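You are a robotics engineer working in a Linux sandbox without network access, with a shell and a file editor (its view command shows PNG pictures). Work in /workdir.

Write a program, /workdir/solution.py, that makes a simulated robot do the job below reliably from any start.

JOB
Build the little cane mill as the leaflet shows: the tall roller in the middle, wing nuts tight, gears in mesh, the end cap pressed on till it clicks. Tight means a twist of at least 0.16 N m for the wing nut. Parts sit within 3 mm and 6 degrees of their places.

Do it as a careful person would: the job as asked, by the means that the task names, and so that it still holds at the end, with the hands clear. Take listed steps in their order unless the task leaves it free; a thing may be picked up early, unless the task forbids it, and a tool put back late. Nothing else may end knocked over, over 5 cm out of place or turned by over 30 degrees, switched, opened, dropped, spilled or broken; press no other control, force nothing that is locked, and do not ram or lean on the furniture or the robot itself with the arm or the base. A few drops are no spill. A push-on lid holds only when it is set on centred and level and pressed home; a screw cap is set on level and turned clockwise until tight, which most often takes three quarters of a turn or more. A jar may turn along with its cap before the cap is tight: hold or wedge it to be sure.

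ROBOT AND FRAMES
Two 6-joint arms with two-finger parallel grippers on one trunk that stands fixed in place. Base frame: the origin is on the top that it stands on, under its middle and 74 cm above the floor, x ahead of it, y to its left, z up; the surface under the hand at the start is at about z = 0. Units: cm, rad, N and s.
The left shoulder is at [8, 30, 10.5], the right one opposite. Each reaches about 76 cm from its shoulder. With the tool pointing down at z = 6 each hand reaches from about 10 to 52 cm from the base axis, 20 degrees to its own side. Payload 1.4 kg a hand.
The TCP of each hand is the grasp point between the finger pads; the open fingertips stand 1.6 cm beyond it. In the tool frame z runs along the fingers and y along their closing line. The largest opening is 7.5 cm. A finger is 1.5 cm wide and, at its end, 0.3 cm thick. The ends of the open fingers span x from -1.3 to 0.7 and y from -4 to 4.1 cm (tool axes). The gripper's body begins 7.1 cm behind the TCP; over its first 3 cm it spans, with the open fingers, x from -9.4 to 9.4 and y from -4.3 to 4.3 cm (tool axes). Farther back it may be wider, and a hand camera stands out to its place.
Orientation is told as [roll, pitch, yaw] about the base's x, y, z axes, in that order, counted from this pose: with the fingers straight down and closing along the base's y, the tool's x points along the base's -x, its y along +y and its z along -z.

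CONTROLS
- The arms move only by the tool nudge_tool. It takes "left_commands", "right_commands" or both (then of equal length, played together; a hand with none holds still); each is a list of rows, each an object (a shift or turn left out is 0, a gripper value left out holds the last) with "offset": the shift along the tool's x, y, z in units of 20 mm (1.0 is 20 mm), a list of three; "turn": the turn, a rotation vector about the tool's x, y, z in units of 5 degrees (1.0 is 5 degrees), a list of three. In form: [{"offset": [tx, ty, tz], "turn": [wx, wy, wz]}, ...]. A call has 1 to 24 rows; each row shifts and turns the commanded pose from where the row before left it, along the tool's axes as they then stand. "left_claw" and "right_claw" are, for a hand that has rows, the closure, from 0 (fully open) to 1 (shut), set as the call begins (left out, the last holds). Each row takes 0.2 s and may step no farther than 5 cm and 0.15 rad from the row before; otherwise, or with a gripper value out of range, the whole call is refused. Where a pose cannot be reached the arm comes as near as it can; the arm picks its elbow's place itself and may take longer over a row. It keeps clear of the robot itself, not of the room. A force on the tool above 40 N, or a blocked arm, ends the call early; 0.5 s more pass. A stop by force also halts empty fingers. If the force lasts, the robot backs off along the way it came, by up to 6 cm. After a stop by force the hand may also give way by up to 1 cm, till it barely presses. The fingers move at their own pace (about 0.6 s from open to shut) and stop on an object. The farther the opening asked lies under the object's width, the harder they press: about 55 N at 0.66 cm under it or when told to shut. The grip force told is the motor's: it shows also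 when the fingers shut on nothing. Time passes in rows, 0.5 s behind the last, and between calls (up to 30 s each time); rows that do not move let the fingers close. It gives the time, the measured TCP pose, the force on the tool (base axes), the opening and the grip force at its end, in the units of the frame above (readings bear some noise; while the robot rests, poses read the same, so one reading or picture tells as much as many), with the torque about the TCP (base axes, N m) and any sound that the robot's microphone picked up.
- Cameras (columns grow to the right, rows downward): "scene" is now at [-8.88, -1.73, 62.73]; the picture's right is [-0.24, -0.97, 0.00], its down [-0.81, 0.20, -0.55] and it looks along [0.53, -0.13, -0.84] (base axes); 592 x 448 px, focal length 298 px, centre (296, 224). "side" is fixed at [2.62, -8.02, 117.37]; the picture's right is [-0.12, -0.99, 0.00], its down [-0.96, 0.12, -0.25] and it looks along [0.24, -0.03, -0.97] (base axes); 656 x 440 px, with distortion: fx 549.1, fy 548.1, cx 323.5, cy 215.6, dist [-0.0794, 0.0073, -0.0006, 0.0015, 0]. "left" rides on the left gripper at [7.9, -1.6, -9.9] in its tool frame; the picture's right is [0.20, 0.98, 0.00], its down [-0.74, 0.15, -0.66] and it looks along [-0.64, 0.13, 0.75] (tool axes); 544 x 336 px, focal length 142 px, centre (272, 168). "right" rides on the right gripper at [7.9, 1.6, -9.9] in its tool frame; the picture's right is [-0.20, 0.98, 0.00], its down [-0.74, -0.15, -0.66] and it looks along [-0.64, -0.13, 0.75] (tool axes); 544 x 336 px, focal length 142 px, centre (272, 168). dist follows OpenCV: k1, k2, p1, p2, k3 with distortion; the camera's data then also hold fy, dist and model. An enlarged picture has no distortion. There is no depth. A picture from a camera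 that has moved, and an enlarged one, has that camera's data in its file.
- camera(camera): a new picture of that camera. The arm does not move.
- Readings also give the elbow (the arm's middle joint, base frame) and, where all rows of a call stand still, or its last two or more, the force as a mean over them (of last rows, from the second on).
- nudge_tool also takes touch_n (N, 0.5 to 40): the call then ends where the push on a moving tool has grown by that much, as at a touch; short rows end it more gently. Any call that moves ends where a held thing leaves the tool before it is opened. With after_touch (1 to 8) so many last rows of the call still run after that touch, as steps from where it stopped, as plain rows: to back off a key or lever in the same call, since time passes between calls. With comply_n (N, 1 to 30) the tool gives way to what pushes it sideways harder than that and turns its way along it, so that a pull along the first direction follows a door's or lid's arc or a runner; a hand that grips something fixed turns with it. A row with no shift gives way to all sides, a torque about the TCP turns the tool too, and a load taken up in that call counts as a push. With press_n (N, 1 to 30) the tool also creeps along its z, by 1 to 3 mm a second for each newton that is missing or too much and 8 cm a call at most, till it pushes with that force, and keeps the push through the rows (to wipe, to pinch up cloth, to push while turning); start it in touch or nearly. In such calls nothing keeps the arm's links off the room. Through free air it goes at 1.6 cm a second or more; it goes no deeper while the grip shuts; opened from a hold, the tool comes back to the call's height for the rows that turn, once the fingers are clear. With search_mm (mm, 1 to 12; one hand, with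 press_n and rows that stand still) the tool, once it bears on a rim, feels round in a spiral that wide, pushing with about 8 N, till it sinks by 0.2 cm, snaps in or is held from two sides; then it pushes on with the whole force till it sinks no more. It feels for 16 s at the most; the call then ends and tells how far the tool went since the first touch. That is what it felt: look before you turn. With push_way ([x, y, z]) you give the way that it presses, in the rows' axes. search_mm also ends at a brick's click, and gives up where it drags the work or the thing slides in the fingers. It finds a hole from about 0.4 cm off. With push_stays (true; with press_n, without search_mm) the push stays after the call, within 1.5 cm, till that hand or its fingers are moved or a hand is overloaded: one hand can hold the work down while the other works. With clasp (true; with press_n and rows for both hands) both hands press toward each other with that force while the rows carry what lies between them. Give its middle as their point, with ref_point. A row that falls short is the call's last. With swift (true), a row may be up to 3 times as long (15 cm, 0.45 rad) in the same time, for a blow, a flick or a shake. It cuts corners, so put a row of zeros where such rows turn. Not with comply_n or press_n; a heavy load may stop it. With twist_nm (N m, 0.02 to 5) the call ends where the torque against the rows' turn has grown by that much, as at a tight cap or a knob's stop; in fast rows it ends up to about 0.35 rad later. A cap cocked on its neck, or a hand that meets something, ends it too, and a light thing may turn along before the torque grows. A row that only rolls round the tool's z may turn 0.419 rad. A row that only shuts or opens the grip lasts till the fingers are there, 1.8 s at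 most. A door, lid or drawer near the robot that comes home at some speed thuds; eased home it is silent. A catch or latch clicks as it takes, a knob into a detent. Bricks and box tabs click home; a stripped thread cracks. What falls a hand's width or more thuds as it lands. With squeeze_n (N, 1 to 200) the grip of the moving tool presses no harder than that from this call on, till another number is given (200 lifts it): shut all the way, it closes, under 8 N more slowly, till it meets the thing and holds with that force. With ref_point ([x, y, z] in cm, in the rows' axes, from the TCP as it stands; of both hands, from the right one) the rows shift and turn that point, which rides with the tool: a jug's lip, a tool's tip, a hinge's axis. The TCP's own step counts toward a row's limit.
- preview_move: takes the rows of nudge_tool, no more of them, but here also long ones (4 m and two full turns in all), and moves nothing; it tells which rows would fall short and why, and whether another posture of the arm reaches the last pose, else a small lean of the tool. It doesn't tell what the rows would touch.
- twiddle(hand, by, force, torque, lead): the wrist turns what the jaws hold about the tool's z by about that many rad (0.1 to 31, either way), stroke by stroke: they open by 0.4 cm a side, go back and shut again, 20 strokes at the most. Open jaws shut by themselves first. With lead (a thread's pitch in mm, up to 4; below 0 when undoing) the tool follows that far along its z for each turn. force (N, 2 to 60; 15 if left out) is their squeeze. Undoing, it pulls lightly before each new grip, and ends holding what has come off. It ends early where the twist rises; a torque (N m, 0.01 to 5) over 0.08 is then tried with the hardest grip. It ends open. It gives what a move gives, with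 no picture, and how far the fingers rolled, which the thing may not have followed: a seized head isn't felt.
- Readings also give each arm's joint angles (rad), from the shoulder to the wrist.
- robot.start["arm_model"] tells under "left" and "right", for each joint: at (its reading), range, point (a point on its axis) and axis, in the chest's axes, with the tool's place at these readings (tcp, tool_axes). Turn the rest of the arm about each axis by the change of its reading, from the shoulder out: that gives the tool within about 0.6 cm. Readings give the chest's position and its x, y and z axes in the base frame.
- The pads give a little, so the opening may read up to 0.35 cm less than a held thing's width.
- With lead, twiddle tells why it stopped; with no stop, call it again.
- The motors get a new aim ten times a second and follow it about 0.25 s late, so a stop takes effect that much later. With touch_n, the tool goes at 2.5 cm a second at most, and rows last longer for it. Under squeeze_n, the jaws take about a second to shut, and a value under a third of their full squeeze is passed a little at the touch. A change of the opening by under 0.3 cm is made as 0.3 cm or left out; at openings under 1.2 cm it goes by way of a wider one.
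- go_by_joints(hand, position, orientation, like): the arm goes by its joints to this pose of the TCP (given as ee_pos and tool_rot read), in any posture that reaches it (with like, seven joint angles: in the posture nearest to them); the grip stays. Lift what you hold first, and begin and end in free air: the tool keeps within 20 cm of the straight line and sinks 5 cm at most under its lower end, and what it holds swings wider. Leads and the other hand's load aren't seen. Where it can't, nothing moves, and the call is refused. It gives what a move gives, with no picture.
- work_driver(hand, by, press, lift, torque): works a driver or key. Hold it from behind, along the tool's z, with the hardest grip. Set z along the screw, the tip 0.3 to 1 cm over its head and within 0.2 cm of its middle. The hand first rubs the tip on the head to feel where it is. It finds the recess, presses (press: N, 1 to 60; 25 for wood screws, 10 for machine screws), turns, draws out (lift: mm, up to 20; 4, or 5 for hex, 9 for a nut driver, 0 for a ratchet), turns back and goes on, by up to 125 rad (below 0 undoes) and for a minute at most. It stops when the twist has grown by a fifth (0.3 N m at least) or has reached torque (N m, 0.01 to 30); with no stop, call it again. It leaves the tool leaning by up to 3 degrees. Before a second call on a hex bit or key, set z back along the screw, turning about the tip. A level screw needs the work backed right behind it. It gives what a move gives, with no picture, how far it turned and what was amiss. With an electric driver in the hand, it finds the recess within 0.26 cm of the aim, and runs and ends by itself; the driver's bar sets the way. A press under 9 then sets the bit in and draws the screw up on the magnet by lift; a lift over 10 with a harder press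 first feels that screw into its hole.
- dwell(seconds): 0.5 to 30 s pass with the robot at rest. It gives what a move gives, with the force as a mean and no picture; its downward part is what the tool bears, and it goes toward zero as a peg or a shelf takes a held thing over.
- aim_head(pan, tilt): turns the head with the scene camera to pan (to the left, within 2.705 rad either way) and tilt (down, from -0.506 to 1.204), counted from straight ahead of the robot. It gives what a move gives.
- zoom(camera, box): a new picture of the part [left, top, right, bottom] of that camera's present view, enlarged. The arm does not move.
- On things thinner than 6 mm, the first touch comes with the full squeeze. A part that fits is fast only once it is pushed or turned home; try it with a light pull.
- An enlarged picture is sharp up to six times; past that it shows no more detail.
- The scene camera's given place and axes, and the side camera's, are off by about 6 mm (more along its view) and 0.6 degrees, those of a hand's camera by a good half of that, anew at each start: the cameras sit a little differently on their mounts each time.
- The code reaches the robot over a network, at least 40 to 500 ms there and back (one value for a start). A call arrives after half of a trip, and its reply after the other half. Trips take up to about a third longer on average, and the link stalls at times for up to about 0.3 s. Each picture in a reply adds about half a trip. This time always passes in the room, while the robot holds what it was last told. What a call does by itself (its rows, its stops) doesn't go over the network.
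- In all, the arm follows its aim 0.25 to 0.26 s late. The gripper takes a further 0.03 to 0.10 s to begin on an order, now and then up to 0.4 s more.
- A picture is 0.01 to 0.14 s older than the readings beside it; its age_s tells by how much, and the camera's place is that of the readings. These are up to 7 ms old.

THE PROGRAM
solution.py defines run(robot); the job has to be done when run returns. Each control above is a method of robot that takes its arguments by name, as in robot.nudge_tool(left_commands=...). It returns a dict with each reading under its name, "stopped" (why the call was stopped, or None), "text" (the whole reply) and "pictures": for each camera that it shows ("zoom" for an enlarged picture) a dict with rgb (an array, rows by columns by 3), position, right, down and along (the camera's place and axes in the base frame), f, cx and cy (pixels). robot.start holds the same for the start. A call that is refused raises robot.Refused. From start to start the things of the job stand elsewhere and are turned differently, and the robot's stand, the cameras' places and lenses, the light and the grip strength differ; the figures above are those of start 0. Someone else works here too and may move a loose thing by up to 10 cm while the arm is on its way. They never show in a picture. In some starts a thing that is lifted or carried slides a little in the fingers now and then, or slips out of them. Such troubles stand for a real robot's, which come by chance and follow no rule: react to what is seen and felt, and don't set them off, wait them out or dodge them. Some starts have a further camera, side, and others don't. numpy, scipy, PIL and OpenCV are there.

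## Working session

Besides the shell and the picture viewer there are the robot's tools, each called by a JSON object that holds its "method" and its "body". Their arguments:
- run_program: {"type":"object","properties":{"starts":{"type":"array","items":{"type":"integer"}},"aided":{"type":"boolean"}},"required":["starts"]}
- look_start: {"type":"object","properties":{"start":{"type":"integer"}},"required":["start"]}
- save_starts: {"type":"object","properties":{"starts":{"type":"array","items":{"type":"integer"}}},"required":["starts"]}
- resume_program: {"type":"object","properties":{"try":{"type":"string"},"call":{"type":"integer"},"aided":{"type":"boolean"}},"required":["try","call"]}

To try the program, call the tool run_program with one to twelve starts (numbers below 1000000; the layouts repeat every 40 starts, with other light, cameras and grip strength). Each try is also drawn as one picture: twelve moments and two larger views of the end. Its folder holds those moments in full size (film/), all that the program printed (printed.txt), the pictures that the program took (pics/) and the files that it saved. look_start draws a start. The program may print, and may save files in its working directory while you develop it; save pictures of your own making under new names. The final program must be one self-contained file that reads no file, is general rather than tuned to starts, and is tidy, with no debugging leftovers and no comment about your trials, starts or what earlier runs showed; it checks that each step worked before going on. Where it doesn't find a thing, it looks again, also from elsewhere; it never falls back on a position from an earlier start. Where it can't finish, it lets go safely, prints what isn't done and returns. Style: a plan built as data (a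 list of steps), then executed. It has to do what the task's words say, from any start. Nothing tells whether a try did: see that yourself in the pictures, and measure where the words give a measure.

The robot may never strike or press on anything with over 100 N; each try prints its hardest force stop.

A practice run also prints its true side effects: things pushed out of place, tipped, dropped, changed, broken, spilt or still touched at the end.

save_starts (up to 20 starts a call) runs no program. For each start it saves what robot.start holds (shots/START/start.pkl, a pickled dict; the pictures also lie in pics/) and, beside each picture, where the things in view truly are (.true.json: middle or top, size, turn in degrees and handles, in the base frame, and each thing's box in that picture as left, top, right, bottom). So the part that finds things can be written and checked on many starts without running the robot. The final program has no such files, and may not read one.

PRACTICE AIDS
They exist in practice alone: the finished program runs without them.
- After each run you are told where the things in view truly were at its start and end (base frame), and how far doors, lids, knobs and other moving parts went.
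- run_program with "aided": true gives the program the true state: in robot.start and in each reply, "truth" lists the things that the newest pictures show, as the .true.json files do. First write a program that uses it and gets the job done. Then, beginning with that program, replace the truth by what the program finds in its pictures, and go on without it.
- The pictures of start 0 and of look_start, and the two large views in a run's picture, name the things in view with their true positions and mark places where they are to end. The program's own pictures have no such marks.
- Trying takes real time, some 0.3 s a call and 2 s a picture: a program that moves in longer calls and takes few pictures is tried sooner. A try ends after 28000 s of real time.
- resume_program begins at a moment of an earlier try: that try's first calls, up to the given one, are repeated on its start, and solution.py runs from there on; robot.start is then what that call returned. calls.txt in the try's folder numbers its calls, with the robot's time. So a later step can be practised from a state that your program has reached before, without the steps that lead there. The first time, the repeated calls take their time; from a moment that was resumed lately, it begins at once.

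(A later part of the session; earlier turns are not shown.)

```bash
cd /workdir && cat src/j_hands.py
```

```text
# ---------------------------------------------------------------- picking up and putting down

CLEAR, FAINT = 0.33, 0.24
LOOKOUTS = np.array([(x, y, 0.0) for x in (-14, 14) for y in (-36, -14, 14, 36)])


class Hands:
    """What the arms can do with any part."""

    def __init__(self, robot):
        self.link, self.world = Link(robot), World()
        self.world.arms = {side: Arm(self.link, side) for side in ("left", "right")}
        self.eyes = Eyes(self.link, self.world)

    # ---- getting about

    def clear_the_view(self):
        """Raise both hands from where they start and swing them aside."""
        for arm in self.world.arms.values():
            T = arm.tool
            outward = unit((T[:3, 3] - ARM_BASE[arm.side]) * (1, 1, 0))
            arm.glide(shifted(turned(T, cross(outward, Z) * 25 * DEG, T[:3, 3]), Z * 10), step=3.0)
            arm.follow([arm.q, np.array(PARKED[arm.side][0])])

    def park(self, arm, which=0):
        goal = np.array(PARKED[arm.side][which])
        if abs(arm.q - goal).max() > 0.1:
            arm.follow(self.world.find_path(arm, goal))
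            arm.bias = np.eye(4)

    def reopen(self, arm, opening):
        """Set the empty fingers; where they might touch something meanwhile, first go part of the way to the parking place."""
        def room(q):
            return np.min([self.world.arm_clearance(arm, q, between) for between in np.linspace(arm.opening, opening, 4)], 0)

        if abs(opening - arm.opening) < 0.15:
            return
        if room(arm.q[None])[0] < 0.6:
            path = self.world.find_path(arm, np.array(PARKED[arm.side][0]))
            for i, leg in enumerate(np.linspace(path[:-1], path[1:], 40, axis=1)):
                clear = leg[room(leg) > 1.2]
                if len(clear):
                    arm.follow(path[:i + 1] + [clear[0]])
                    break
        arm.set_opening(opening)

    def travel(self, arm, T, opening=None):
        for other in self.world.arms.values():
            if other is not arm and not other.held:
                self.park(other)
        if opening:
            self.reopen(arm, opening)
        if gap(arm.tool, T)[0] > 8:
            arm.bias = np.eye(4)
        q, room = arm.joints(T)
        if room < 0:
            raise Trouble(f"the {arm.side} arm doesn't reach there")
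        arm.follow(self.world.find_path(arm, q), 0.7 if arm.held else 1.0)
        arm.settle(T, 0.25, 1)

    # ---- looking

    def scenery(self, point, without=()):
        """The shapes by which a hand near this point tells where it is."""
        if abs(point[1]) > HOLDERS[0][1] - 2:
            return [self.world.board]
        return [(FOOT_SHAPE, self.world.mill)] + [(p.detail or p.kind.shape, p.T) for p in self.world.seated() if p not in without]

    def viewpoints(self, arm, point):
        """Postures in which the hand's camera has a point before it, and the room round the arm in each."""
        q = np.random.default_rng(2).uniform([-2.2, -0.6, 0.6, -0.3, -0.8, -1.7], [2.2, 1.3, 2.4, 1.4, 0.8, 1.7], (45000, 6))
        tools = arm.tool_at(q)
        seen = np.linalg.inv(tools @ arm.mount)[:, :3] @ np.r_[point, 1]
        far = np.linalg.norm(seen, axis=1)
        good = (far > 20) & (far < 36) & (abs(seen[:, 0]) < 0.7 * seen[:, 2]) & (tools[:, 2, 2] < -0.45)
        q = q[good & (seen[:, 1] < -0.05 * seen[:, 2]) & (seen[:, 1] > -0.75 * seen[:, 2])][:600]
        return q, self.world.arm_clearance(arm, q, OPEN, reach=9.0) if len(q) else np.zeros(0)

    def look_down_on(self, point):
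        """Take a hand to where its camera has a steep, clear view of a point. Returns that arm, or None."""
        options = []
        for arm in self.world.arms.values():
            q, gaps = self.viewpoints(arm, point)
            q = q[(gaps > 4) & (arm.tool_at(q)[:, 2, 3] > 17)]
            for posture, eye in zip(q, arm.camera_at(q)[:, :3, 3]):
                options.append((unit(eye - point)[2] - 0.01 * np.linalg.norm(eye - point), arm, posture))
        if not options:
            return None
        _, arm, posture = max(options, key=lambda option: option[0])
        self.travel(arm, arm.tool_at(posture))
        return arm

    def look_past_arms(self, parkings):
        for which in parkings:
            if self.world.missing():
                for arm in self.world.arms.values():
                    self.park(arm, which)
                self.eyes.survey(self.eyes.tiles(), self.eyes.shoot_fixed)

    def look_closely(self, kinds):
        """Look for the missing parts of these kinds with the hands' cameras: where they may be, then all round."""
        eyes, world = self.eyes, self.world
        for lead in world.open_leads(kinds)[:5]:
            arm = self.look_down_on(lead.middle) if world.missing([lead.kind]) else None
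            if arm:
                eyes.name_part(next(group for group in SEARCHES if lead.kind in group), eyes.close_ups(arm), lead.middle)
        for point in [part.middle * (1, 1, 0) for part in world.lost[-1:]] + list(LOOKOUTS):
            arm = self.look_down_on(point) if world.missing(kinds) else None
            if arm:
                eyes.survey([eyes.shoot(arm.side, point, 38.0)], eyes.close_ups(arm))
        for lead in world.open_leads(kinds):
            if world.missing([lead.kind]):
                world.parts.append(lead)
        world.leads = []

    def locate_camera(self, arm, view, q, spread):
        wrist, covers = arm.chain(q)[0][4], self.world.solids(fixtures=False)
        camera = Unknown(arm.camera_at(q), spread, 3.3 * spread, about=wrist)
        fit = Fit([Sighting(view, shape, [T], [camera], covers) for shape, T in ((FOOT_SHAPE, self.world.mill), (BOARD_SHAPE, np.eye(4)))],
                  [camera]).hunt((1.0, 0.5, 0.2, 0.05, 0.0, 0.0), round(3 + 6 * spread))
        say("cal", arm.side, np.round(fit.support, 2), fit.counts, camera.T[:3, 3] - camera.guess[:3, 3], "%.2f" % (gap(camera.T, camera.guess)[1] / DEG))  # DEV
        show("cal", fit)  # DEV
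        return Sight(view, q, camera.T, wrist, fit.doubt(camera), fit.score * (fit.counts[0] > 150))

    def reconcile(self, arm, sights):
        """Fit each view anew, starting from what the others tell. Returns the sights that agree."""
        for i, sight in enumerate(sights):
            arm.learn([other for other in sights if other is not sight and other.score > CLEAR])
            sights[i] = max(sight, self.locate_camera(arm, sight.view, sight.q, 0.5), key=lambda one: one.score)
        clear = [sight for sight in sights if sight.score > CLEAR]
        say("misfits", arm.learn(clear))  # DEV
        return [sight for sight, misfit in zip(clear, arm.learn(clear)) if misfit < 2.5]

    def calibrate(self, arm):
        """Look at the mill from several postures, to learn where the hand truly is."""
        q, gaps = self.viewpoints(arm, 3.0 * Z)
        sights, good = [], []
        while len(good) < 6 and len(sights) < 12:
            spread = [1.3, 0.9, 0.7, 0.6, 0.5, 0.5][len(good)]
            choice = q[gaps >= min(3.0 + 4.0 * spread, np.sort(gaps)[-12])]
            novelty = [np.linalg.norm((choice - sight.q) * [2, 1.5, 1.5, 1.5, 1.5, 0.7], axis=1) for sight in sights]
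            merit = np.min(novelty, 0) if sights else -np.linalg.norm(choice - np.median(choice, 0), axis=1)
            self.travel(arm, arm.tool_at(choice[merit.argmax()]))
            sights.append(self.locate_camera(arm, self.eyes.shoot(arm.side, 3.0 * Z, 30.0), arm.q, spread))
            good = [sight for sight in sights if sight.score > CLEAR]
            if len(good) >= 6:
                good = self.reconcile(arm, sights)
            if good:
                arm.learn(good)
        say("errors", arm.errors / ERROR_SIZES)  # DEV
        if len(good) < 4:
            raise Trouble(f"the {arm.side} hand's camera doesn't make out the mill")

    def sight_loose(self, arm, part):
        """Look at a part from over it, and put right both its pose and the hand's. Returns whether it lies as was thought."""
        kind, world = part.kind, self.world
        covers, size = world.covers([part]), 2 * min(kind.shape.radius, 6.5) + 3
        near, far = self.eyes.shoot(arm.side, part.middle, size), self.eyes.shoot_fixed(part.middle, 2 * kind.shape.radius + 4)
        place = Unknown(part.T, 0.15, min(3.0, 10 / kind.shape.radius), about=part.middle)
        tool, cameras = Unknown(arm.tool, 0.3, 0.4), [Unknown(view.C, 0.05, 0.001) for view in far]
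        close = Sighting(near, kind.shape, [place], [tool, arm.mount], covers)
        distant = [Sighting(view, kind.shape, [place], [camera], covers) for view, camera in zip(far, cameras)]
        Fit(distant, [place]).run((1.0, 0.2, 0.0))
        Fit([close], [tool]).hunt((1.3, 0.6, 0.2, 0.0), 4, 0.5)
        fit = Fit([close] + distant, [place, tool] + cameras).run((0.3, 0.1, 0.0, 0.0))
        say("sight", kind.name, np.round(fit.support, 2), fit.counts, "part", place.T[:3, 3] - part.T[:3, 3], "tool", tool.T[:3, 3] - arm.tool[:3, 3])  # DEV
        show("sight", fit)  # DEV
        if fit.score > CLEAR and gap(tool.T, arm.tool)[0] < 1.0:
            part.T = place.T
            arm.seen_at(tool.T)
            return True
        self.find_again(arm, part)
        world.parts[-1].misses = part.misses
        return False

    def find_again(self, arm, part):
        self.world.lose(part)
        if not self.eyes.name_part([part.kind], self.eyes.close_ups(arm), part.middle, 6.0):
            raise Trouble(f"the {part.kind.name} is no longer where it was")

    def fit_scene(self, arm, views, part, place, at_mill, loose=(), doubt=1.0, least=CLEAR):
        """Fit a part's place (in the hand if it is held), at the mill also the hand's pose and those of the parts
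        that sit loosely there. Returns how well the hand's camera sees the part, and how well it or else the fixed
        cameras see where the hand is."""
        tool, covers = Unknown(arm.tool, 0.25 * doubt, 0.4 * doubt), self.world.covers([part])
        links, solid = ([tool, place], arm.tool @ place.T) if part is arm.held else ([place], place.T)
        fixed = {view: Unknown(view.C, 0.1 if at_mill else 0.04, 0.001) for view in views if view.camera != arm.side}
        eyes = {view: [fixed[view]] if view in fixed else [tool, arm.mount] for view in views}
        wobbly = [Unknown(p.seat, 0.03, [0.7, 0.7, 2.0]) for p in loose]
        scenery = [(shape, T, T) for shape, T in self.scenery(solid[:3, 3], [part, *loose])]
        scenery += [(p.detail or p.kind.shape, p.T, unknown) for p, unknown in zip(loose, wobbly)]
        around = [Sighting(view, shape, [link], eyes[view], [c for c in covers if c[1] is not T] + [(part.kind.solid, solid)], 300)
                  for view in views for shape, T, link in scenery if at_mill]
        around = [s for s in around if len(s.trace()[1]) > 15]
        itself = [Sighting(view, part.kind.shape, links, eyes[view], covers) for view in views]
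        for group, unknown in ((around, tool), (itself, place)):
            if any(s.view not in fixed for s in group):
                Fit([s for s in group if s.view not in fixed], [unknown]).hunt((1.0, 0.4, 0.1, 0.0), 4, 0.4)
        blind = at_mill and sum(len(s.trace()[1]) for s in around if s.view not in fixed) < 120
        fit = Fit(itself + around, [tool, place, *fixed.values(), *wobbly])
        fit.best_of([fit.x, np.r_[np.zeros(6), fit.x[6:]]][:1 + at_mill], (0.5, 0.15, 0.0, 0.0)[1 - blind:], 0.48)
        seen, afar = ([fit.score_of([s for s in group if (s.view in fixed) == far]) for group in (itself, around)] for far in (False, True))
        if blind:
            seen[1] = min(afar)
        elif sum(count for s, count in zip(itself, fit.counts) if s.view in fixed) > 150:
            seen[1] = max(seen[1], min(seen[0], *afar) - 0.1)
        say("held" if part is arm.held else "seen", part.kind.name, np.round(seen, 2), np.round(fit.support[:len(itself)], 2), fit.counts[:len(itself)], "place", (place.T @ pose(part.kind.middle) - place.guess @ pose(part.kind.middle))[:3, 3], rotvec(inv(place.guess) @ place.T) / DEG, "tool", tool.T[:3, 3] - arm.tool[:3, 3], "%.1f" % (gap(tool.T, arm.tool)[1] / DEG))  # DEV
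        show("held", fit)  # DEV
        if seen[1] > least:
            arm.seen_at(tool.T)
            for p, unknown in zip(loose, wobbly):
                p.T = unknown.T
        return seen

    def sight_held(self, arm, at_mill=False, loose=(), doubt=1.0):
        """Look at the held part, to put right how it lies in the hand."""
        self.check_grip(arm)
        part, kind = arm.held, arm.held.kind
        T, size = arm.tool @ arm.in_hand, min(kind.shape.radius, 6.0)
        end, middle = T[:3, 3], apply(T, kind.middle)
        spans = [(end, 6.0), ((end + middle) / 2, 12 + 2 * size)] if at_mill else [(middle, 2 * size + 3)]
        views = [self.eyes.shoot(arm.side, *span) for span in spans] + self.eyes.shoot_fixed(middle, 2 * kind.shape.radius + 8)
        tries = [(doubt, 0, CLEAR), (2.0, 0, CLEAR), (4.0, 0, CLEAR)] + [(2.0, pivot, CLEAR + 0.05) for pivot in (18, -18, 36, -36, 54, -54)]
        for wider, pivot, least in tries + [(doubt, 0, FAINT)]:
            grip = Unknown(turned(arm.in_hand, Y * pivot * DEG, 0.5 * Z), 0.15 * wider, 3.0 * wider, about=0.5 * Z)
            seen = self.fit_scene(arm, views, part, grip, at_mill, loose, min(wider, 2.5), least)
            if min(seen[:1 + at_mill]) > least:
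                arm.in_hand = grip.T
                part.T = arm.tool @ arm.in_hand
                return
        raise Trouble(f"the {kind.name} in the hand can't be made out")

    def sight_seated(self, arm, part, turn=2.0):
        """Look at a part in the mill. Returns its pose as seen, or None."""
        size = part.kind.shape.radius
        views = [self.eyes.shoot(arm.side, part.middle, 2 * min(size, 6.0) + 8)] + self.eyes.shoot_fixed(part.middle, 2 * size + 8)
        for wider, angle in [(1.0, 0.0)] + [(3.0, angle) for angle in part.kind.other_turns()]:
            place = Unknown(part.T @ spin(angle), 0.12 * wider, [1.5 * wider, 1.5 * wider, turn * wider], about=part.middle)
            if self.fit_scene(arm, views, part, place, True, doubt=min(wider, 2.0))[0] > CLEAR + 0.05 * (angle != 0):
                return place.T
        return None

    # ---- taking and letting go

    def widest(self, arm, T, width, part):
        """How far the fingers can open round a part, with the tool at T."""
        q = arm.joints(np.array([T, T @ pose(-Z * APPROACH / 2)]))[0]
        openings = [min(OPEN, round(width + play, 1)) for play in (1.8, 1.4, 1.0, LEAST_PLAY)]
        gaps = [self.world.arm_clearance(arm, q, opening, [part], reach=0.5).min() for opening in openings]
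        return next(opening for opening, room in zip(openings, gaps) if room > min(0.3, gaps[-1] - 0.03))

    def pick_up(self, route):
        """Grip and lift a part. Returns False where the grip has to be chosen anew."""
        arm, part = route.arm, route.part
        part.T, part.misses = route.start, part.misses + ((arm.side, route.start @ route.grip),)
        opening = self.widest(arm, part.T @ route.grip, route.width, part)
        self.travel(arm, part.T @ route.grip @ pose(-Z * APPROACH), opening)
        if not self.sight_loose(arm, part):
            return False
        T = part.T @ route.grip
        if self.world.arm_clearance(arm, arm.joints(T[None])[0], opening, [part])[0] < -0.12:
            return False
        arm.glide(T @ pose(-Z * 2.5))
        arm.settle(T @ pose(-Z * 2.5), 0.1, 2)
        reply = arm.glide(T, step=0.6, touch_n=12)
        arm.settle(T, 0.08, 2)
        if part.kind is NUT and abs(part.tilt - 90 * DEG) < 15 * DEG:
            arm.reach(shifted(T, -Z * (self.world.clearance(T[None], hand_balls(arm.side, opening), [])[0] + 0.15)), step=0.3)
        say("at grip", reply["stopped"], (inv(T) @ arm.tool)[:3, 3], "open %.2f/%.2f" % (arm.opening, opening), reply[arm.side + "_ft_force"])  # DEV
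        reply = arm.set_opening(0.0)
        say("gripped %.2f of %.2f" % (arm.opening, route.width), reply[arm.side + "_gripper_force"], reply[arm.side + "_ft_force"])  # DEV
        on_corners = part.kind is GEAR and HUB_FLATS + 0.17 < arm.opening < 3.0
        if on_corners or not -0.45 < arm.opening - route.width < 0.25:
            arm.set_opening(opening)
            arm.glide(T @ pose(-Z * APPROACH))
            if on_corners:
                part.T = part.T @ spin(30 * DEG)
                return False
            raise Trouble(f"the grip on the {part.kind.name} missed")
        arm.held, arm.in_hand, arm.held_width, part.home = part, inv(route.grip), arm.opening, part.T
        T, arm.sent = arm.tool, arm.read()
        reply = arm.reach(T, shifted(T, Z * 1.0), shifted(T, Z * 3.2), step=0.7)
        say("lifted", reply[arm.side + "_ft_force"], "%.2f" % arm.opening, arm.tool[:3, 3] - T[:3, 3], (arm.q - arm.joints(shifted(T, Z * 3.2))[0]) / DEG)  # DEV
        arm.settle(shifted(T, Z * 3.2), 0.3, 2)
        self.check_grip(arm)
        part.misses = ()
        return True

    def shove(self, parts):
        """Slide one of these parts with the fingertips to where it is easier to grip."""
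        options = [option for part in parts if part.kind.shape.radius < 4.5 for option in shoves(self.world, part)]
        if not options:
            raise Trouble(f"no {parts[0].kind.name} is within reach")
        _, arm, part, start, move = max(options, key=lambda option: option[0])
        say("shove", arm.side, part.middle, move, "lean %.0f" % (angle_between(start[:3, 2], -Z) / DEG), ["%.1f" % o[0] for o in options])  # DEV
        before = part.middle
        self.travel(arm, shifted(start, 3 * Z), SHOVE_OPENING)
        if self.sight_loose(arm, part):
            start = shifted(start, (part.middle - before) * (1, 1, 0))
            arm.glide(start, step=0.6, touch_n=12)
            arm.settle(start, 0.1, 2)
            arm.glide(shifted(start, move), step=0.4, touch_n=15)
            way, T = unit(move), arm.tool
            part.T = shifted(part.T, way * max((T - start)[:3, 3] @ way - 0.8, 0))
            arm.glide(shifted(T, -0.7 * way), shifted(T, 3 * Z - 0.7 * way), step=0.6)
            self.find_again(arm, part)

    def check_grip(self, arm):
        if arm.opening < arm.held_width - 0.25:
            part, arm.held = arm.held, None
            part.T = arm.tool @ arm.in_hand
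            self.world.lose(part)
            raise Trouble(f"the {part.kind.name} slipped out of the fingers")

    def carry(self, route):
        """Bring the held part over the next spot of its route. Returns that spot and the part's pose there."""
        arm = route.arm
        self.sight_held(arm)
        for _ in range(3):
            grip = arm.in_hand
            spot, T = route.next_spot(inv(grip))
            self.travel(arm, station(T, *spot.way[-1]) @ inv(grip))
            self.sight_held(arm)
            if alike(grip, arm.in_hand):
                return spot, T
        raise Trouble(f"the {route.part.kind.name} keeps shifting in the fingers")

    def let_go(self, arm):
        part, T = arm.held, arm.tool
        part.T, arm.held = T @ arm.in_hand, None
        arm.reach(T, step=0.6)
        arm.set_opening(self.widest(arm, T, arm.held_width + 0.15, part))
        say("opened", (inv(T) @ arm.tool)[:3, 3], rotvec(inv(T) @ arm.tool) / DEG)  # DEV
        arm.glide(T @ pose(-Z * APPROACH), step=1.0)

    def move_part(self, arm, T):
        A = arm.tool @ arm.in_hand
        shares = np.linspace(0, 1, 2 + int(gap(A, T)[1] / 0.1))[1:]
        arm.glide(*[blend(A, T, s) @ inv(arm.in_hand) for s in shares], step=0.6)
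        arm.settle(T @ inv(arm.in_hand), 0.08, 2)
        arm.held.T = arm.tool @ arm.in_hand

    def line_up(self, arm, seat, entry, aside=0.0, loose=(), aim=None):
        """Bring the held part straight over a seat, till its end is about to enter. Returns the seat as it was seen."""
        kind = arm.held.kind
        for look in range(6):
            self.sight_held(arm, True, loose, 1.0 if look == 0 else 0.5)
            T, seat = arm.held.T, aim() if aim else seat
            if kind.turns == 24:
                seat = seat @ spin(rotvec(inv(seat) @ T)[2])
            off, allowed = inv(shifted(seat, aside)) @ T, 0.11 + 0.02 * look
            say("  off", off[:3, 3] - Z * entry, rotvec(off) / DEG)  # DEV
            tilt, turn = angle_between(off[:3, 2], Z), abs(rotvec(off)[2])
            true = tilt < min(1.5 * DEG, allowed / kind.shape.half[:2].max()) and turn < (allowed / 12 if kind is BRIDGE else 3 * DEG)
            if math.hypot(*off[:2, 3]) < allowed and true and off[2, 3] < entry + 0.55:
                break
            if math.hypot(*off[:2, 3]) > 2.5 or tilt > 14 * DEG:
                raise Trouble(f"the {kind.name} has shifted in the fingers")
            self.move_part(arm, shifted(seat, aside + Z * (entry + 0.3)))
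        return seat

    def height_over(self, arm, seat):
        arm.held.T = arm.tool @ arm.in_hand
        return arm.held.T[2, 3] - seat[2, 3]

    def lower(self, arm, seat, ledges=(), most=12.0, twist=0.0, firm=3.0):
        """Let the held part down till it bears on something with the most force allowed, or lightly on its seat.
        Returns how far short of the seat it stays."""
        height, force, arm.sent = self.height_over(arm, seat), 0.0, arm.aim(arm.q)
        for _ in range(40):
            stride = 0.15 if force else min([1.2] + [max(height - ledge + 0.35, 0.5) for ledge in ledges if height > ledge - 0.2])
            goal = shifted(seat, Z * max(height - stride, -0.1))
            turns = np.array([1, -1, 0]) * twist * min(4 * force / most, 3) if force and twist and height > 0.3 else (0,)
            reply = arm.reach(*[goal @ spin(turn) @ inv(arm.in_hand) for turn in turns], force=force, step=0.4)
            asked, before, height = height - goal[2, 3] + seat[2, 3], height, self.height_over(arm, seat)
            say("   down %.0f" % force, arm.held.T[:3, 3] - seat[:3, 3], rotvec(arm.held.T @ inv(seat)) / DEG, reply[arm.side + "_ft_force"], extra(reply))  # DEV
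            self.check_grip(arm)
            if height < -0.2 or height < 0.25 and force >= firm or force >= most and before - height < 0.1:
                break
            if height < 0.15 or before - height < max(0.55 * asked, 0.1):
                force += 3.0
            elif before - height > 0.3:
                force = 0.0
        return height

    def put_in(self, arm, seat, ledges, loose=(), aim=None, **how):
        """Line the held part up and lower it into its seat; where it catches, lift it and try a little aside."""
        for attempt in range(6):
            aside = 0.17 * (attempt > 1) * rot(Z * attempt * 2.4) @ X
            seen = self.line_up(arm, seat, ledges[0], aside, loose, aim)
            checkpoint(self, "lined", arm.side, seen, ledges)  # DEV
            if self.lower(arm, shifted(seen, aside), ledges, **how) < 0.3:
                return seen
            arm.reach(shifted(arm.tool, Z * (ledges[0] + 0.8 - self.height_over(arm, seat))), step=0.5)
        raise Trouble(f"the {arm.held.kind.name} doesn't go in")

    def ease_down(self, arm, seat, shoulder, loose):
        """Work the held part down over a shoulder in small circles, till it is seen to lie on its seat."""
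        for attempt in range(6):
            heights = shoulder + np.linspace(0.35, -0.45, 16)
            asides = [0.3 * rot(Z * (2.1 * i + attempt)) @ X for i in range(len(heights))]
            arm.reach(*[shifted(seat, Z * height + aside) @ inv(arm.in_hand) for height, aside in zip(heights, asides)], step=0.6)
            self.lower(arm, seat, most=3.0)
            self.sight_held(arm, True, loose, 0.5)
            say("  eased", (inv(seat) @ arm.held.T)[:3, 3], "%.1f" % (arm.held.tilt / DEG))  # DEV
            if self.height_over(arm, seat) < 0.3 and arm.held.tilt < 1.7 * DEG:
                return
            self.move_part(arm, shifted(seat, Z * (shoulder + 0.5)))
        raise Trouble(f"the {arm.held.kind.name} doesn't go down")

    def set_down(self, arm, spot, T):
        """Let the held part go at a spot on its way."""
        part = arm.held
        if spot.socket:
            self.put_in(arm, T, (2.0,))
        else:
            self.lower(arm, T, most=3.0)
        self.let_go(arm)
        part.T = spot.rest.T
        if spot.rest is not spot and part.kind.turns < 24:
            self.find_again(arm, part)

    def rise(self, arm):
        """Draw the hand and what it holds straight up, out of whatever it is in."""
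        for _ in range(8):
            goal = shifted(arm.tool, Z * 1.6)
            q, room = arm.joints(goal)
            if room < 0 or arm.room(q[None], arm.opening)[0] < 0:
                return
            if self.world.arm_clearance(arm, arm.q[None], arm.opening, load=self.world.load_of(arm))[0] > 0.4:
                return
            arm.glide(goal, step=0.6)
```

```bash
cd /workdir && cat src/k_build.py
```

```text
# ---------------------------------------------------------------- building the mill

ATTEMPTS = 8


def arc(start, end, step):
    """Angles from start to end, closer together at both ends."""
    count = math.ceil(abs(end - start) / step) + 1
    speed = np.minimum(np.minimum(np.arange(count) + 1, np.arange(count, 0, -1)) / 2, 1)
    return start + (end - start) * np.cumsum(speed) / speed.sum()


def sits_right(T, seat):
    return gap(T, seat)[0] < 0.45 and angle_between(T[:3, 2], Z) < 7 * DEG


class Builder(Hands):
    """The skills that the plan's steps name."""

    def seat_of(self, step):
        return self.world.mill @ pose(step.seat, rot(Z * step.heading * DEG))

    def fetch(self, step, goals):
        """Get a part for the step into a hand, gripped so that it can go to one of the goals, and bring it over that."""
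        for _ in range(12):
            parts = self.world.loose(step.kind)
            if not parts:
                raise Trouble(f"no {step.kind.name} is in sight")
            in_the_way = [p for p in parts if np.linalg.norm(p.T[:2, 3] - goals[0].T[:2, 3]) < 2.0]
            route = (cheapest(Route(self.world, part, goals) for part in in_the_way or parts)
                     or cheapest(route for part in parts for route in clearing_routes(self.world, part)))
            if route: say("route", step.name, route.arm.side, "%.1f" % route.cost, route.part.middle, "tilt %.0f" % (route.part.tilt / DEG), "w %.2f" % route.width, "lean %.0f" % (angle_between((route.start @ route.grip)[:3, 2], -Z) / DEG), route.grip[:3, 3])  # DEV
            if not route:
                self.shove(parts)
            elif self.pick_up(route):
                if in_the_way:
                    route.part.home = None
                    self.rise(route.arm)
                spot, T = self.carry(route)
                if spot in goals:
                    checkpoint(self, "over", step, route.arm.side, spot, T)  # DEV
                    return route.arm, spot, T
                self.set_down(route.arm, spot, T)
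        raise Trouble(f"the {step.kind.name} can't be gripped the right way")

    def leave(self, arm, seat):
        """Let the held part go in its seat, and see that it sits there."""
        part = arm.held
        self.let_go(arm)
        part.T = seat
        seen = self.sight_seated(arm, part)
        say("TRUE", truths(part.kind.name.split()[-1]))  # DEV
        if seen is not None and not sits_right(seen, seat):
            part.T = seen
            raise Trouble(f"the {part.kind.name} doesn't sit right")
        part.T = part.seat = seat if seen is None else seat @ spin(rotvec(inv(seat) @ seen)[2])

    def set_on(self, step, most):
        """Fetch a round part and lower it into its seat. Returns the arm, which still holds it, and the seat."""
        top = step.ledges[0] + HOVER
        arm, _, seat = self.fetch(step, [Spot(self.seat_of(step), 24, ((0, 0), (top / 2, 0), (top, 0)), socket=True)])
        return arm, self.put_in(arm, seat, step.ledges, most=most)

    def slip_on(self, step):
        self.leave(*self.set_on(step, step.push))

    def press_on(self, step):
        """Set the cap on and press ever harder till it clicks."""
        clicks = self.link.clicks
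        arm, seat = self.set_on(step, 6.0)
        for force in np.arange(6.0, step.push + 1, 3.0):
            if self.link.clicks == clicks:
                reply = arm.reach(shifted(seat, -0.2 * Z) @ inv(arm.in_hand), force=force, step=0.3)
                say("   press %.0f" % force, self.height_over(arm, seat), reply[arm.side + "_ft_force"], extra(reply))  # DEV
        if self.link.clicks == clicks:
            raise Trouble("the end cap doesn't click")
        self.leave(arm, seat)

    def over_shaft(self, seat, roller, height):
        """The seat, moved to where the roller's shaft is seen at that height."""
        along = height - roller.seat[2, 3]
        return lambda: shifted(seat, (apply(roller.T, Z * along) - seat[:3, 3]) * (1, 1, 0))

    def lay_bridge(self, step):
        """Thread the bridge on the tall shaft, then on the other shafts and the studs."""
        pause, top = 3.7, step.ledges[0] + HOVER
        arm, spot, seat = self.fetch(step, [
            Spot(self.seat_of(step), 2, ((0, 0), (pause, 0), (pause, turn * DEG), (top, turn * DEG)), socket=True, cost=abs(turn) / 30)
            for turn in range(-60, 61, 15)])
        rollers, halfway = self.world.seated(KING_ROLLER, SIDE_ROLLER), station(seat, *spot.way[-2])
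        on_king = self.over_shaft(halfway, self.world.seated_at(seat, KING_ROLLER), 15.5)
        self.put_in(arm, halfway, np.subtract(step.ledges[:2], pause), rollers, on_king, firm=0.0)
        threaded = step.ledges[4] + 0.5
        self.put_in(arm, station(seat, threaded), np.subtract(step.ledges[2:4], threaded), rollers, most=6.0, twist=0.5 * DEG, firm=0.0)
        self.ease_down(arm, seat, step.ledges[4], rollers)
        self.leave(arm, seat)

    def screw_on(self, step):
        """Set a wing nut on its stud's thread and give it a first turn."""
        half = 30 * DEG
        way = ((0, -half), (0, half), (step.ledges[0] + HOVER, half))
        arm, _, thread = self.fetch(step, [Spot(self.seat_of(step), 24, way, socket=True)])
        self.put_in(arm, thread @ spin(half), step.ledges)
        arm.reach(*[thread @ spin(turn) @ inv(arm.in_hand) for turn in arc(half, -half, 0.1)], force=3.0)
        self.leave(arm, thread @ spin(-half))

    def tighten(self, step):
        """Turn a wing nut down stroke by stroke, gripping two flats of its body or the tips of its wings."""
        seat = self.seat_of(step)
        nut = self.world.seated_at(seat, NUT)
        arm, grip, first, last = widest_sweep(self.world, seat, nut)
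        height, wings = nut.T[2, 3] - seat[2, 3], heading((inv(seat) @ nut.T)[:3, 0])

        def at(bearing):
            return station(seat, max(height, 0.0), bearing) @ grip

        def bearing_now():
            middle = (first + last) / 2
            return middle + wrap(heading((inv(seat) @ arm.tool @ inv(grip))[:3, 0]) - middle)

        def next_grip():
            return max((first - (first - wings - offset * DEG) % math.pi, offset * DEG) for offset in (22.5, 90, -22.5))

        self.travel(arm, shifted(at(next_grip()[0]), 1.2 * Z), NUT_OPENING)
        seen = self.sight_seated(arm, nut, 6.0)
        if seen is not None:
            wings = heading((inv(seat) @ seen)[:3, 0])
        for stroke in range(36):
            start, offset = next_grip()
            arm.sweep([at(bearing) for bearing in arc(bearing_now(), start, 0.3)], NUT_OPENING, swift=True)
            arm.settle(at(start), 0.2, 1)
            reply = arm.sweep([at(bearing) for bearing in arc(start, last, 0.3 if height > 0.1 else 0.16)], 0.0, swift=True, twist_nm=0.25)
            if arm.opening < 1.2:
                raise Trouble("the fingers missed the wing nut")
            while (reply["stopped"] or reply[arm.side + "_torque"][2] > 0.22) and bearing_now() > last:
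                say("  stop", extra(reply), reply[arm.side + "_torque"], "%.0f" % (bearing_now() / DEG))  # DEV
                reply = arm.glide(at(bearing_now() - 6 * DEG))
                if reply[arm.side + "_torque"][2] > TIGHT:
                    break
            height -= (start - bearing_now()) * THREAD_PITCH / (2 * math.pi)
            wings = bearing_now() - offset
            nut.T = nut.seat = station(seat, max(height, 0.0), wings)
            say("stroke %.0f..%.0f w %.2f h %.2f" % (start / DEG, bearing_now() / DEG, arm.opening, height), reply[arm.side + "_torque"], extra(reply))  # DEV
            if reply[arm.side + "_torque"][2] > TIGHT:
                arm.glide(arm.tool)
                arm.set_opening(NUT_OPENING)
                arm.glide(shifted(arm.tool, Z * 1.6))
                nut.T = nut.seat = station(seat, 0.0, wings)
                seen = self.sight_seated(arm, nut, 6.0)
                say("TRUE", truths("nut"))  # DEV
                if seen is not None and seen[2, 3] > seat[2, 3] + 0.3:
                    raise Trouble("the wing nut is stuck short of the bridge")
                nut.tight = True
                return
        raise Trouble("the wing nut doesn't get tight")

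    def key_on(self, step):
        """Slide a gear or the crank on the flats of its shaft, and turn it to its heading before any teeth meet."""
        seat, top = self.seat_of(step), step.ledges[0] + HOVER
        roller = self.world.seated_at(seat, KING_ROLLER, SIDE_ROLLER)
        for arm in self.world.arms.values():
            self.park(arm)
        roller.detail = SHAFT_SHAPES[roller.kind.name]
        flats = self.eyes.find_turn(roller, roller.detail, 60) + (30 * DEG if step.kind is CRANK else 0)
        turn, pause = wrap(flats - step.heading * DEG, 60 * DEG), 0.0
        if roller.kind is SIDE_ROLLER:
            neighbour = self.eyes.find_turn(self.world.seated_at(self.world.mill, GEAR), GEAR.shape, 30)
            meshing, pause = wrap(turn + neighbour, 30 * DEG), step.ledges[1]
            seat, turn = seat @ spin(turn - meshing), meshing
        way = ((0, 0), (pause, -HEX_PLAY), (pause, HEX_PLAY), (pause, turn), (top, turn - 0.2), (top, turn + 0.2), (top, turn))
        sixths = range(-2, 4) if step.kind is CRANK else [0]
        goals = [Spot(seat @ spin(k * 60 * DEG), step.kind.turns, way, socket=True, cost=12.0 * (k != 0)) for k in sixths]
        arm, _, seat = self.fetch(step, goals)
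        ledges = [ledge - pause for ledge in step.ledges if ledge > pause]
        aim = self.over_shaft(station(seat, pause, turn), roller, seat[2, 3] + step.ledges[0])
        entered = self.put_in(arm, aim(), ledges, [roller], aim, most=step.push, twist=9 * DEG, firm=0.0)
        seat = pose([*entered[:2, 3], seat[2, 3]], seat[:3, :3])
        beyond = -math.copysign(HEX_PLAY, turn)
        arm.reach(*[station(seat, pause + 0.1, angle) @ inv(arm.in_hand) for angle in (*arc(turn, beyond, 0.1), beyond / 2, 0.0)])
        outward = 0.02 * (seat - self.world.mill)[:3, 3] * (1, 1, 0)
        if self.lower(arm, shifted(seat, outward), step.ledges, step.push, twist=5 * DEG) > 0.3:
            raise Trouble(f"the {step.kind.name} doesn't go down")
        roller.T = roller.seat = roller.seat @ spin(-turn)
        roller.detail = None
        self.leave(arm, seat)

    # ---- keeping track

    def get_ready(self):
        self.clear_the_view()
        self.eyes.find_mill()
        tiles = self.eyes.tiles()
        self.eyes.find_bystanders(tiles)
        self.eyes.survey(tiles, self.eyes.shoot_fixed)
        self.look_past_arms([1])
        checkpoint(self, "surveyed")  # DEV
        for arm in self.world.arms.values():
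            self.calibrate(arm)
        self.look_closely(KINDS)
        self.eyes.sort_rollers()

    def free_hands(self):
        """Put down what the hands hold, and take them out of the way."""
        for arm in self.world.arms.values():
            if arm.held:
                with suppress(Trouble):
                    self.check_grip(arm)
            if not arm.held and arm.opening < NUT_OPENING - 0.5 and self.world.arm_clearance(arm, arm.q[None], NUT_OPENING)[0] > 0:
                arm.set_opening(NUT_OPENING)
            self.rise(arm)
            if arm.held:
                self.put_aside(arm)
        for arm in self.world.arms.values():
            self.park(arm)

    def put_aside(self, arm):
        """Lay the held part down in a free place or where it was taken from, or else as flat as the grip allows."""
        world, part, grip = self.world, arm.held, inv(arm.in_hand)
        spots = way_stations(world, part)
        if part.home is not None:
            spots.append(Spot(part.home, 1, rest=Spot(part.home, 1), cost=1.0))
        found = best_spot(world, arm, part, grip, arm.held_width, spots, np.zeros(len(spots)))
        if not found:
            spots = way_stations(world, part, [(tilt, tilt) for tilt in range(5, 180, 10)])
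            heights = np.array([4 * apply(spot.T, part.kind.middle)[2] for spot in spots])
            found = best_spot(world, arm, part, grip, max(arm.held_width, 1.3), spots, heights)
        if not found:
            raise Trouble(f"the {part.kind.name} can't be laid down")
        spot, T = found
        self.travel(arm, station(T, *spot.way[-1]) @ grip)
        self.set_down(arm, spot, T)

    def check_work(self):
        """See that the mill holds all that has been put in. A part that two looks don't find there is lost."""
        for part in self.eyes.check_mill():
            arm = self.look_down_on(part.middle)
            if arm and self.eyes.is_absent(part, self.eyes.close_ups(arm)(part.middle, 2 * part.kind.shape.radius + 6)):
                self.world.lose(part)
                raise Trouble(f"the {part.kind.name} is no longer in its place")

    def look_in_seat(self, step):
        """A part that got out of the fingers over its seat may be on its way in, or in it."""
        seat, world = self.seat_of(step), self.world
        lost = [p for p in world.lost if p.kind is step.kind and np.linalg.norm((p.T - seat)[:2, 3]) < 3]
        arm = self.look_down_on(seat[:3, 3]) if lost and world.missing([step.kind]) else None
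        if arm:
            views, turn = self.eyes.close_ups(arm)(seat[:3, 3], 2 * step.kind.shape.radius + 8), rotvec(inv(seat) @ lost[-1].T)[2]
            fits = [fit_part(step.kind, views, station(seat, height, turn + more), world.covers())
                    for height in (0, *step.ledges) for more in step.kind.other_turns()]
            fit, T = max(fits, key=lambda pair: pair[0].score)
            say("in seat? %.2f" % fit.score, (inv(seat) @ T)[:3, 3], rotvec(inv(seat) @ T) / DEG)  # DEV
            if fit.score > CLEAR + 0.05:
                world.parts.append(Part(step.kind, T, T if sits_right(T, seat) else None))

    def take_stock(self, step):
        self.check_work()
        self.eyes.check_parts()
        self.look_in_seat(step)
        self.look_past_arms([0, 1])
        self.look_closely([step.kind])
        self.eyes.sort_rollers()

    def is_done(self, step):
        """Whether the step's seat is filled, and, for a nut that is to be tightened, whether that was felt."""
        there = [p for p in self.world.seated(step.kind) if np.linalg.norm((p.seat - self.seat_of(step))[:2, 3]) < 1.5]
        return bool(there) and (step.skill != "tighten" or there[0].tight)

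    def to_do(self):
        return [step for step in PLAN if not self.is_done(step)]

    def work(self):
        """Do the plan's steps in their order. Where one goes wrong, clear up, look again and go on from there."""
        failures, shaken, step = dict.fromkeys(PLAN, 0), False, PLAN[0]
        while shaken or self.to_do():
            step = (self.to_do() or [step])[0]
            checkpoint(self, "step", step)  # DEV
            if not self.world.is_open(self.seat_of(step), step.kind, self.world.seated()):
                raise Trouble(f"the way to the {step.kind.name}'s seat is closed")
            try:
                if shaken:
                    self.free_hands()
                    self.take_stock(step)
                else:
                    getattr(self, step.skill)(step)
                    self.check_work()
                shaken = False
            except Exception as mishap:
                say("TROUBLE", mishap, "" if isinstance(mishap, Trouble) else traceback.format_exc())  # DEV
                failures[step], shaken = failures[step] + 1, True
                if failures[step] == ATTEMPTS:
                    raise

    def withdraw(self):
        """End with empty hands, clear of the work; at the worst, set down what they hold right below them."""
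        try:
            self.free_hands()
        except Exception:
            for arm in self.world.arms.values():
                with suppress(Trouble):
                    T = arm.tool
                    if arm.held:
                        arm.glide(shifted(T, Z * (TABLE - T[2, 3])), step=0.6, touch_n=8)
                    arm.set_opening(min(arm.opening + 1.0, OPEN))
                    arm.glide(shifted(T, 4 * Z), touch_n=8)


def run(robot):
    builder = Builder(robot)
    try:
        builder.get_ready()
        builder.work()
        print("The mill is built.")
    except Exception as mishap:
        say("GAVE UP", traceback.format_exc())  # DEV
        print(f"Stopped: {mishap}. Not done: {'; '.join(step.name for step in builder.to_do())}.")
    builder.withdraw()
```

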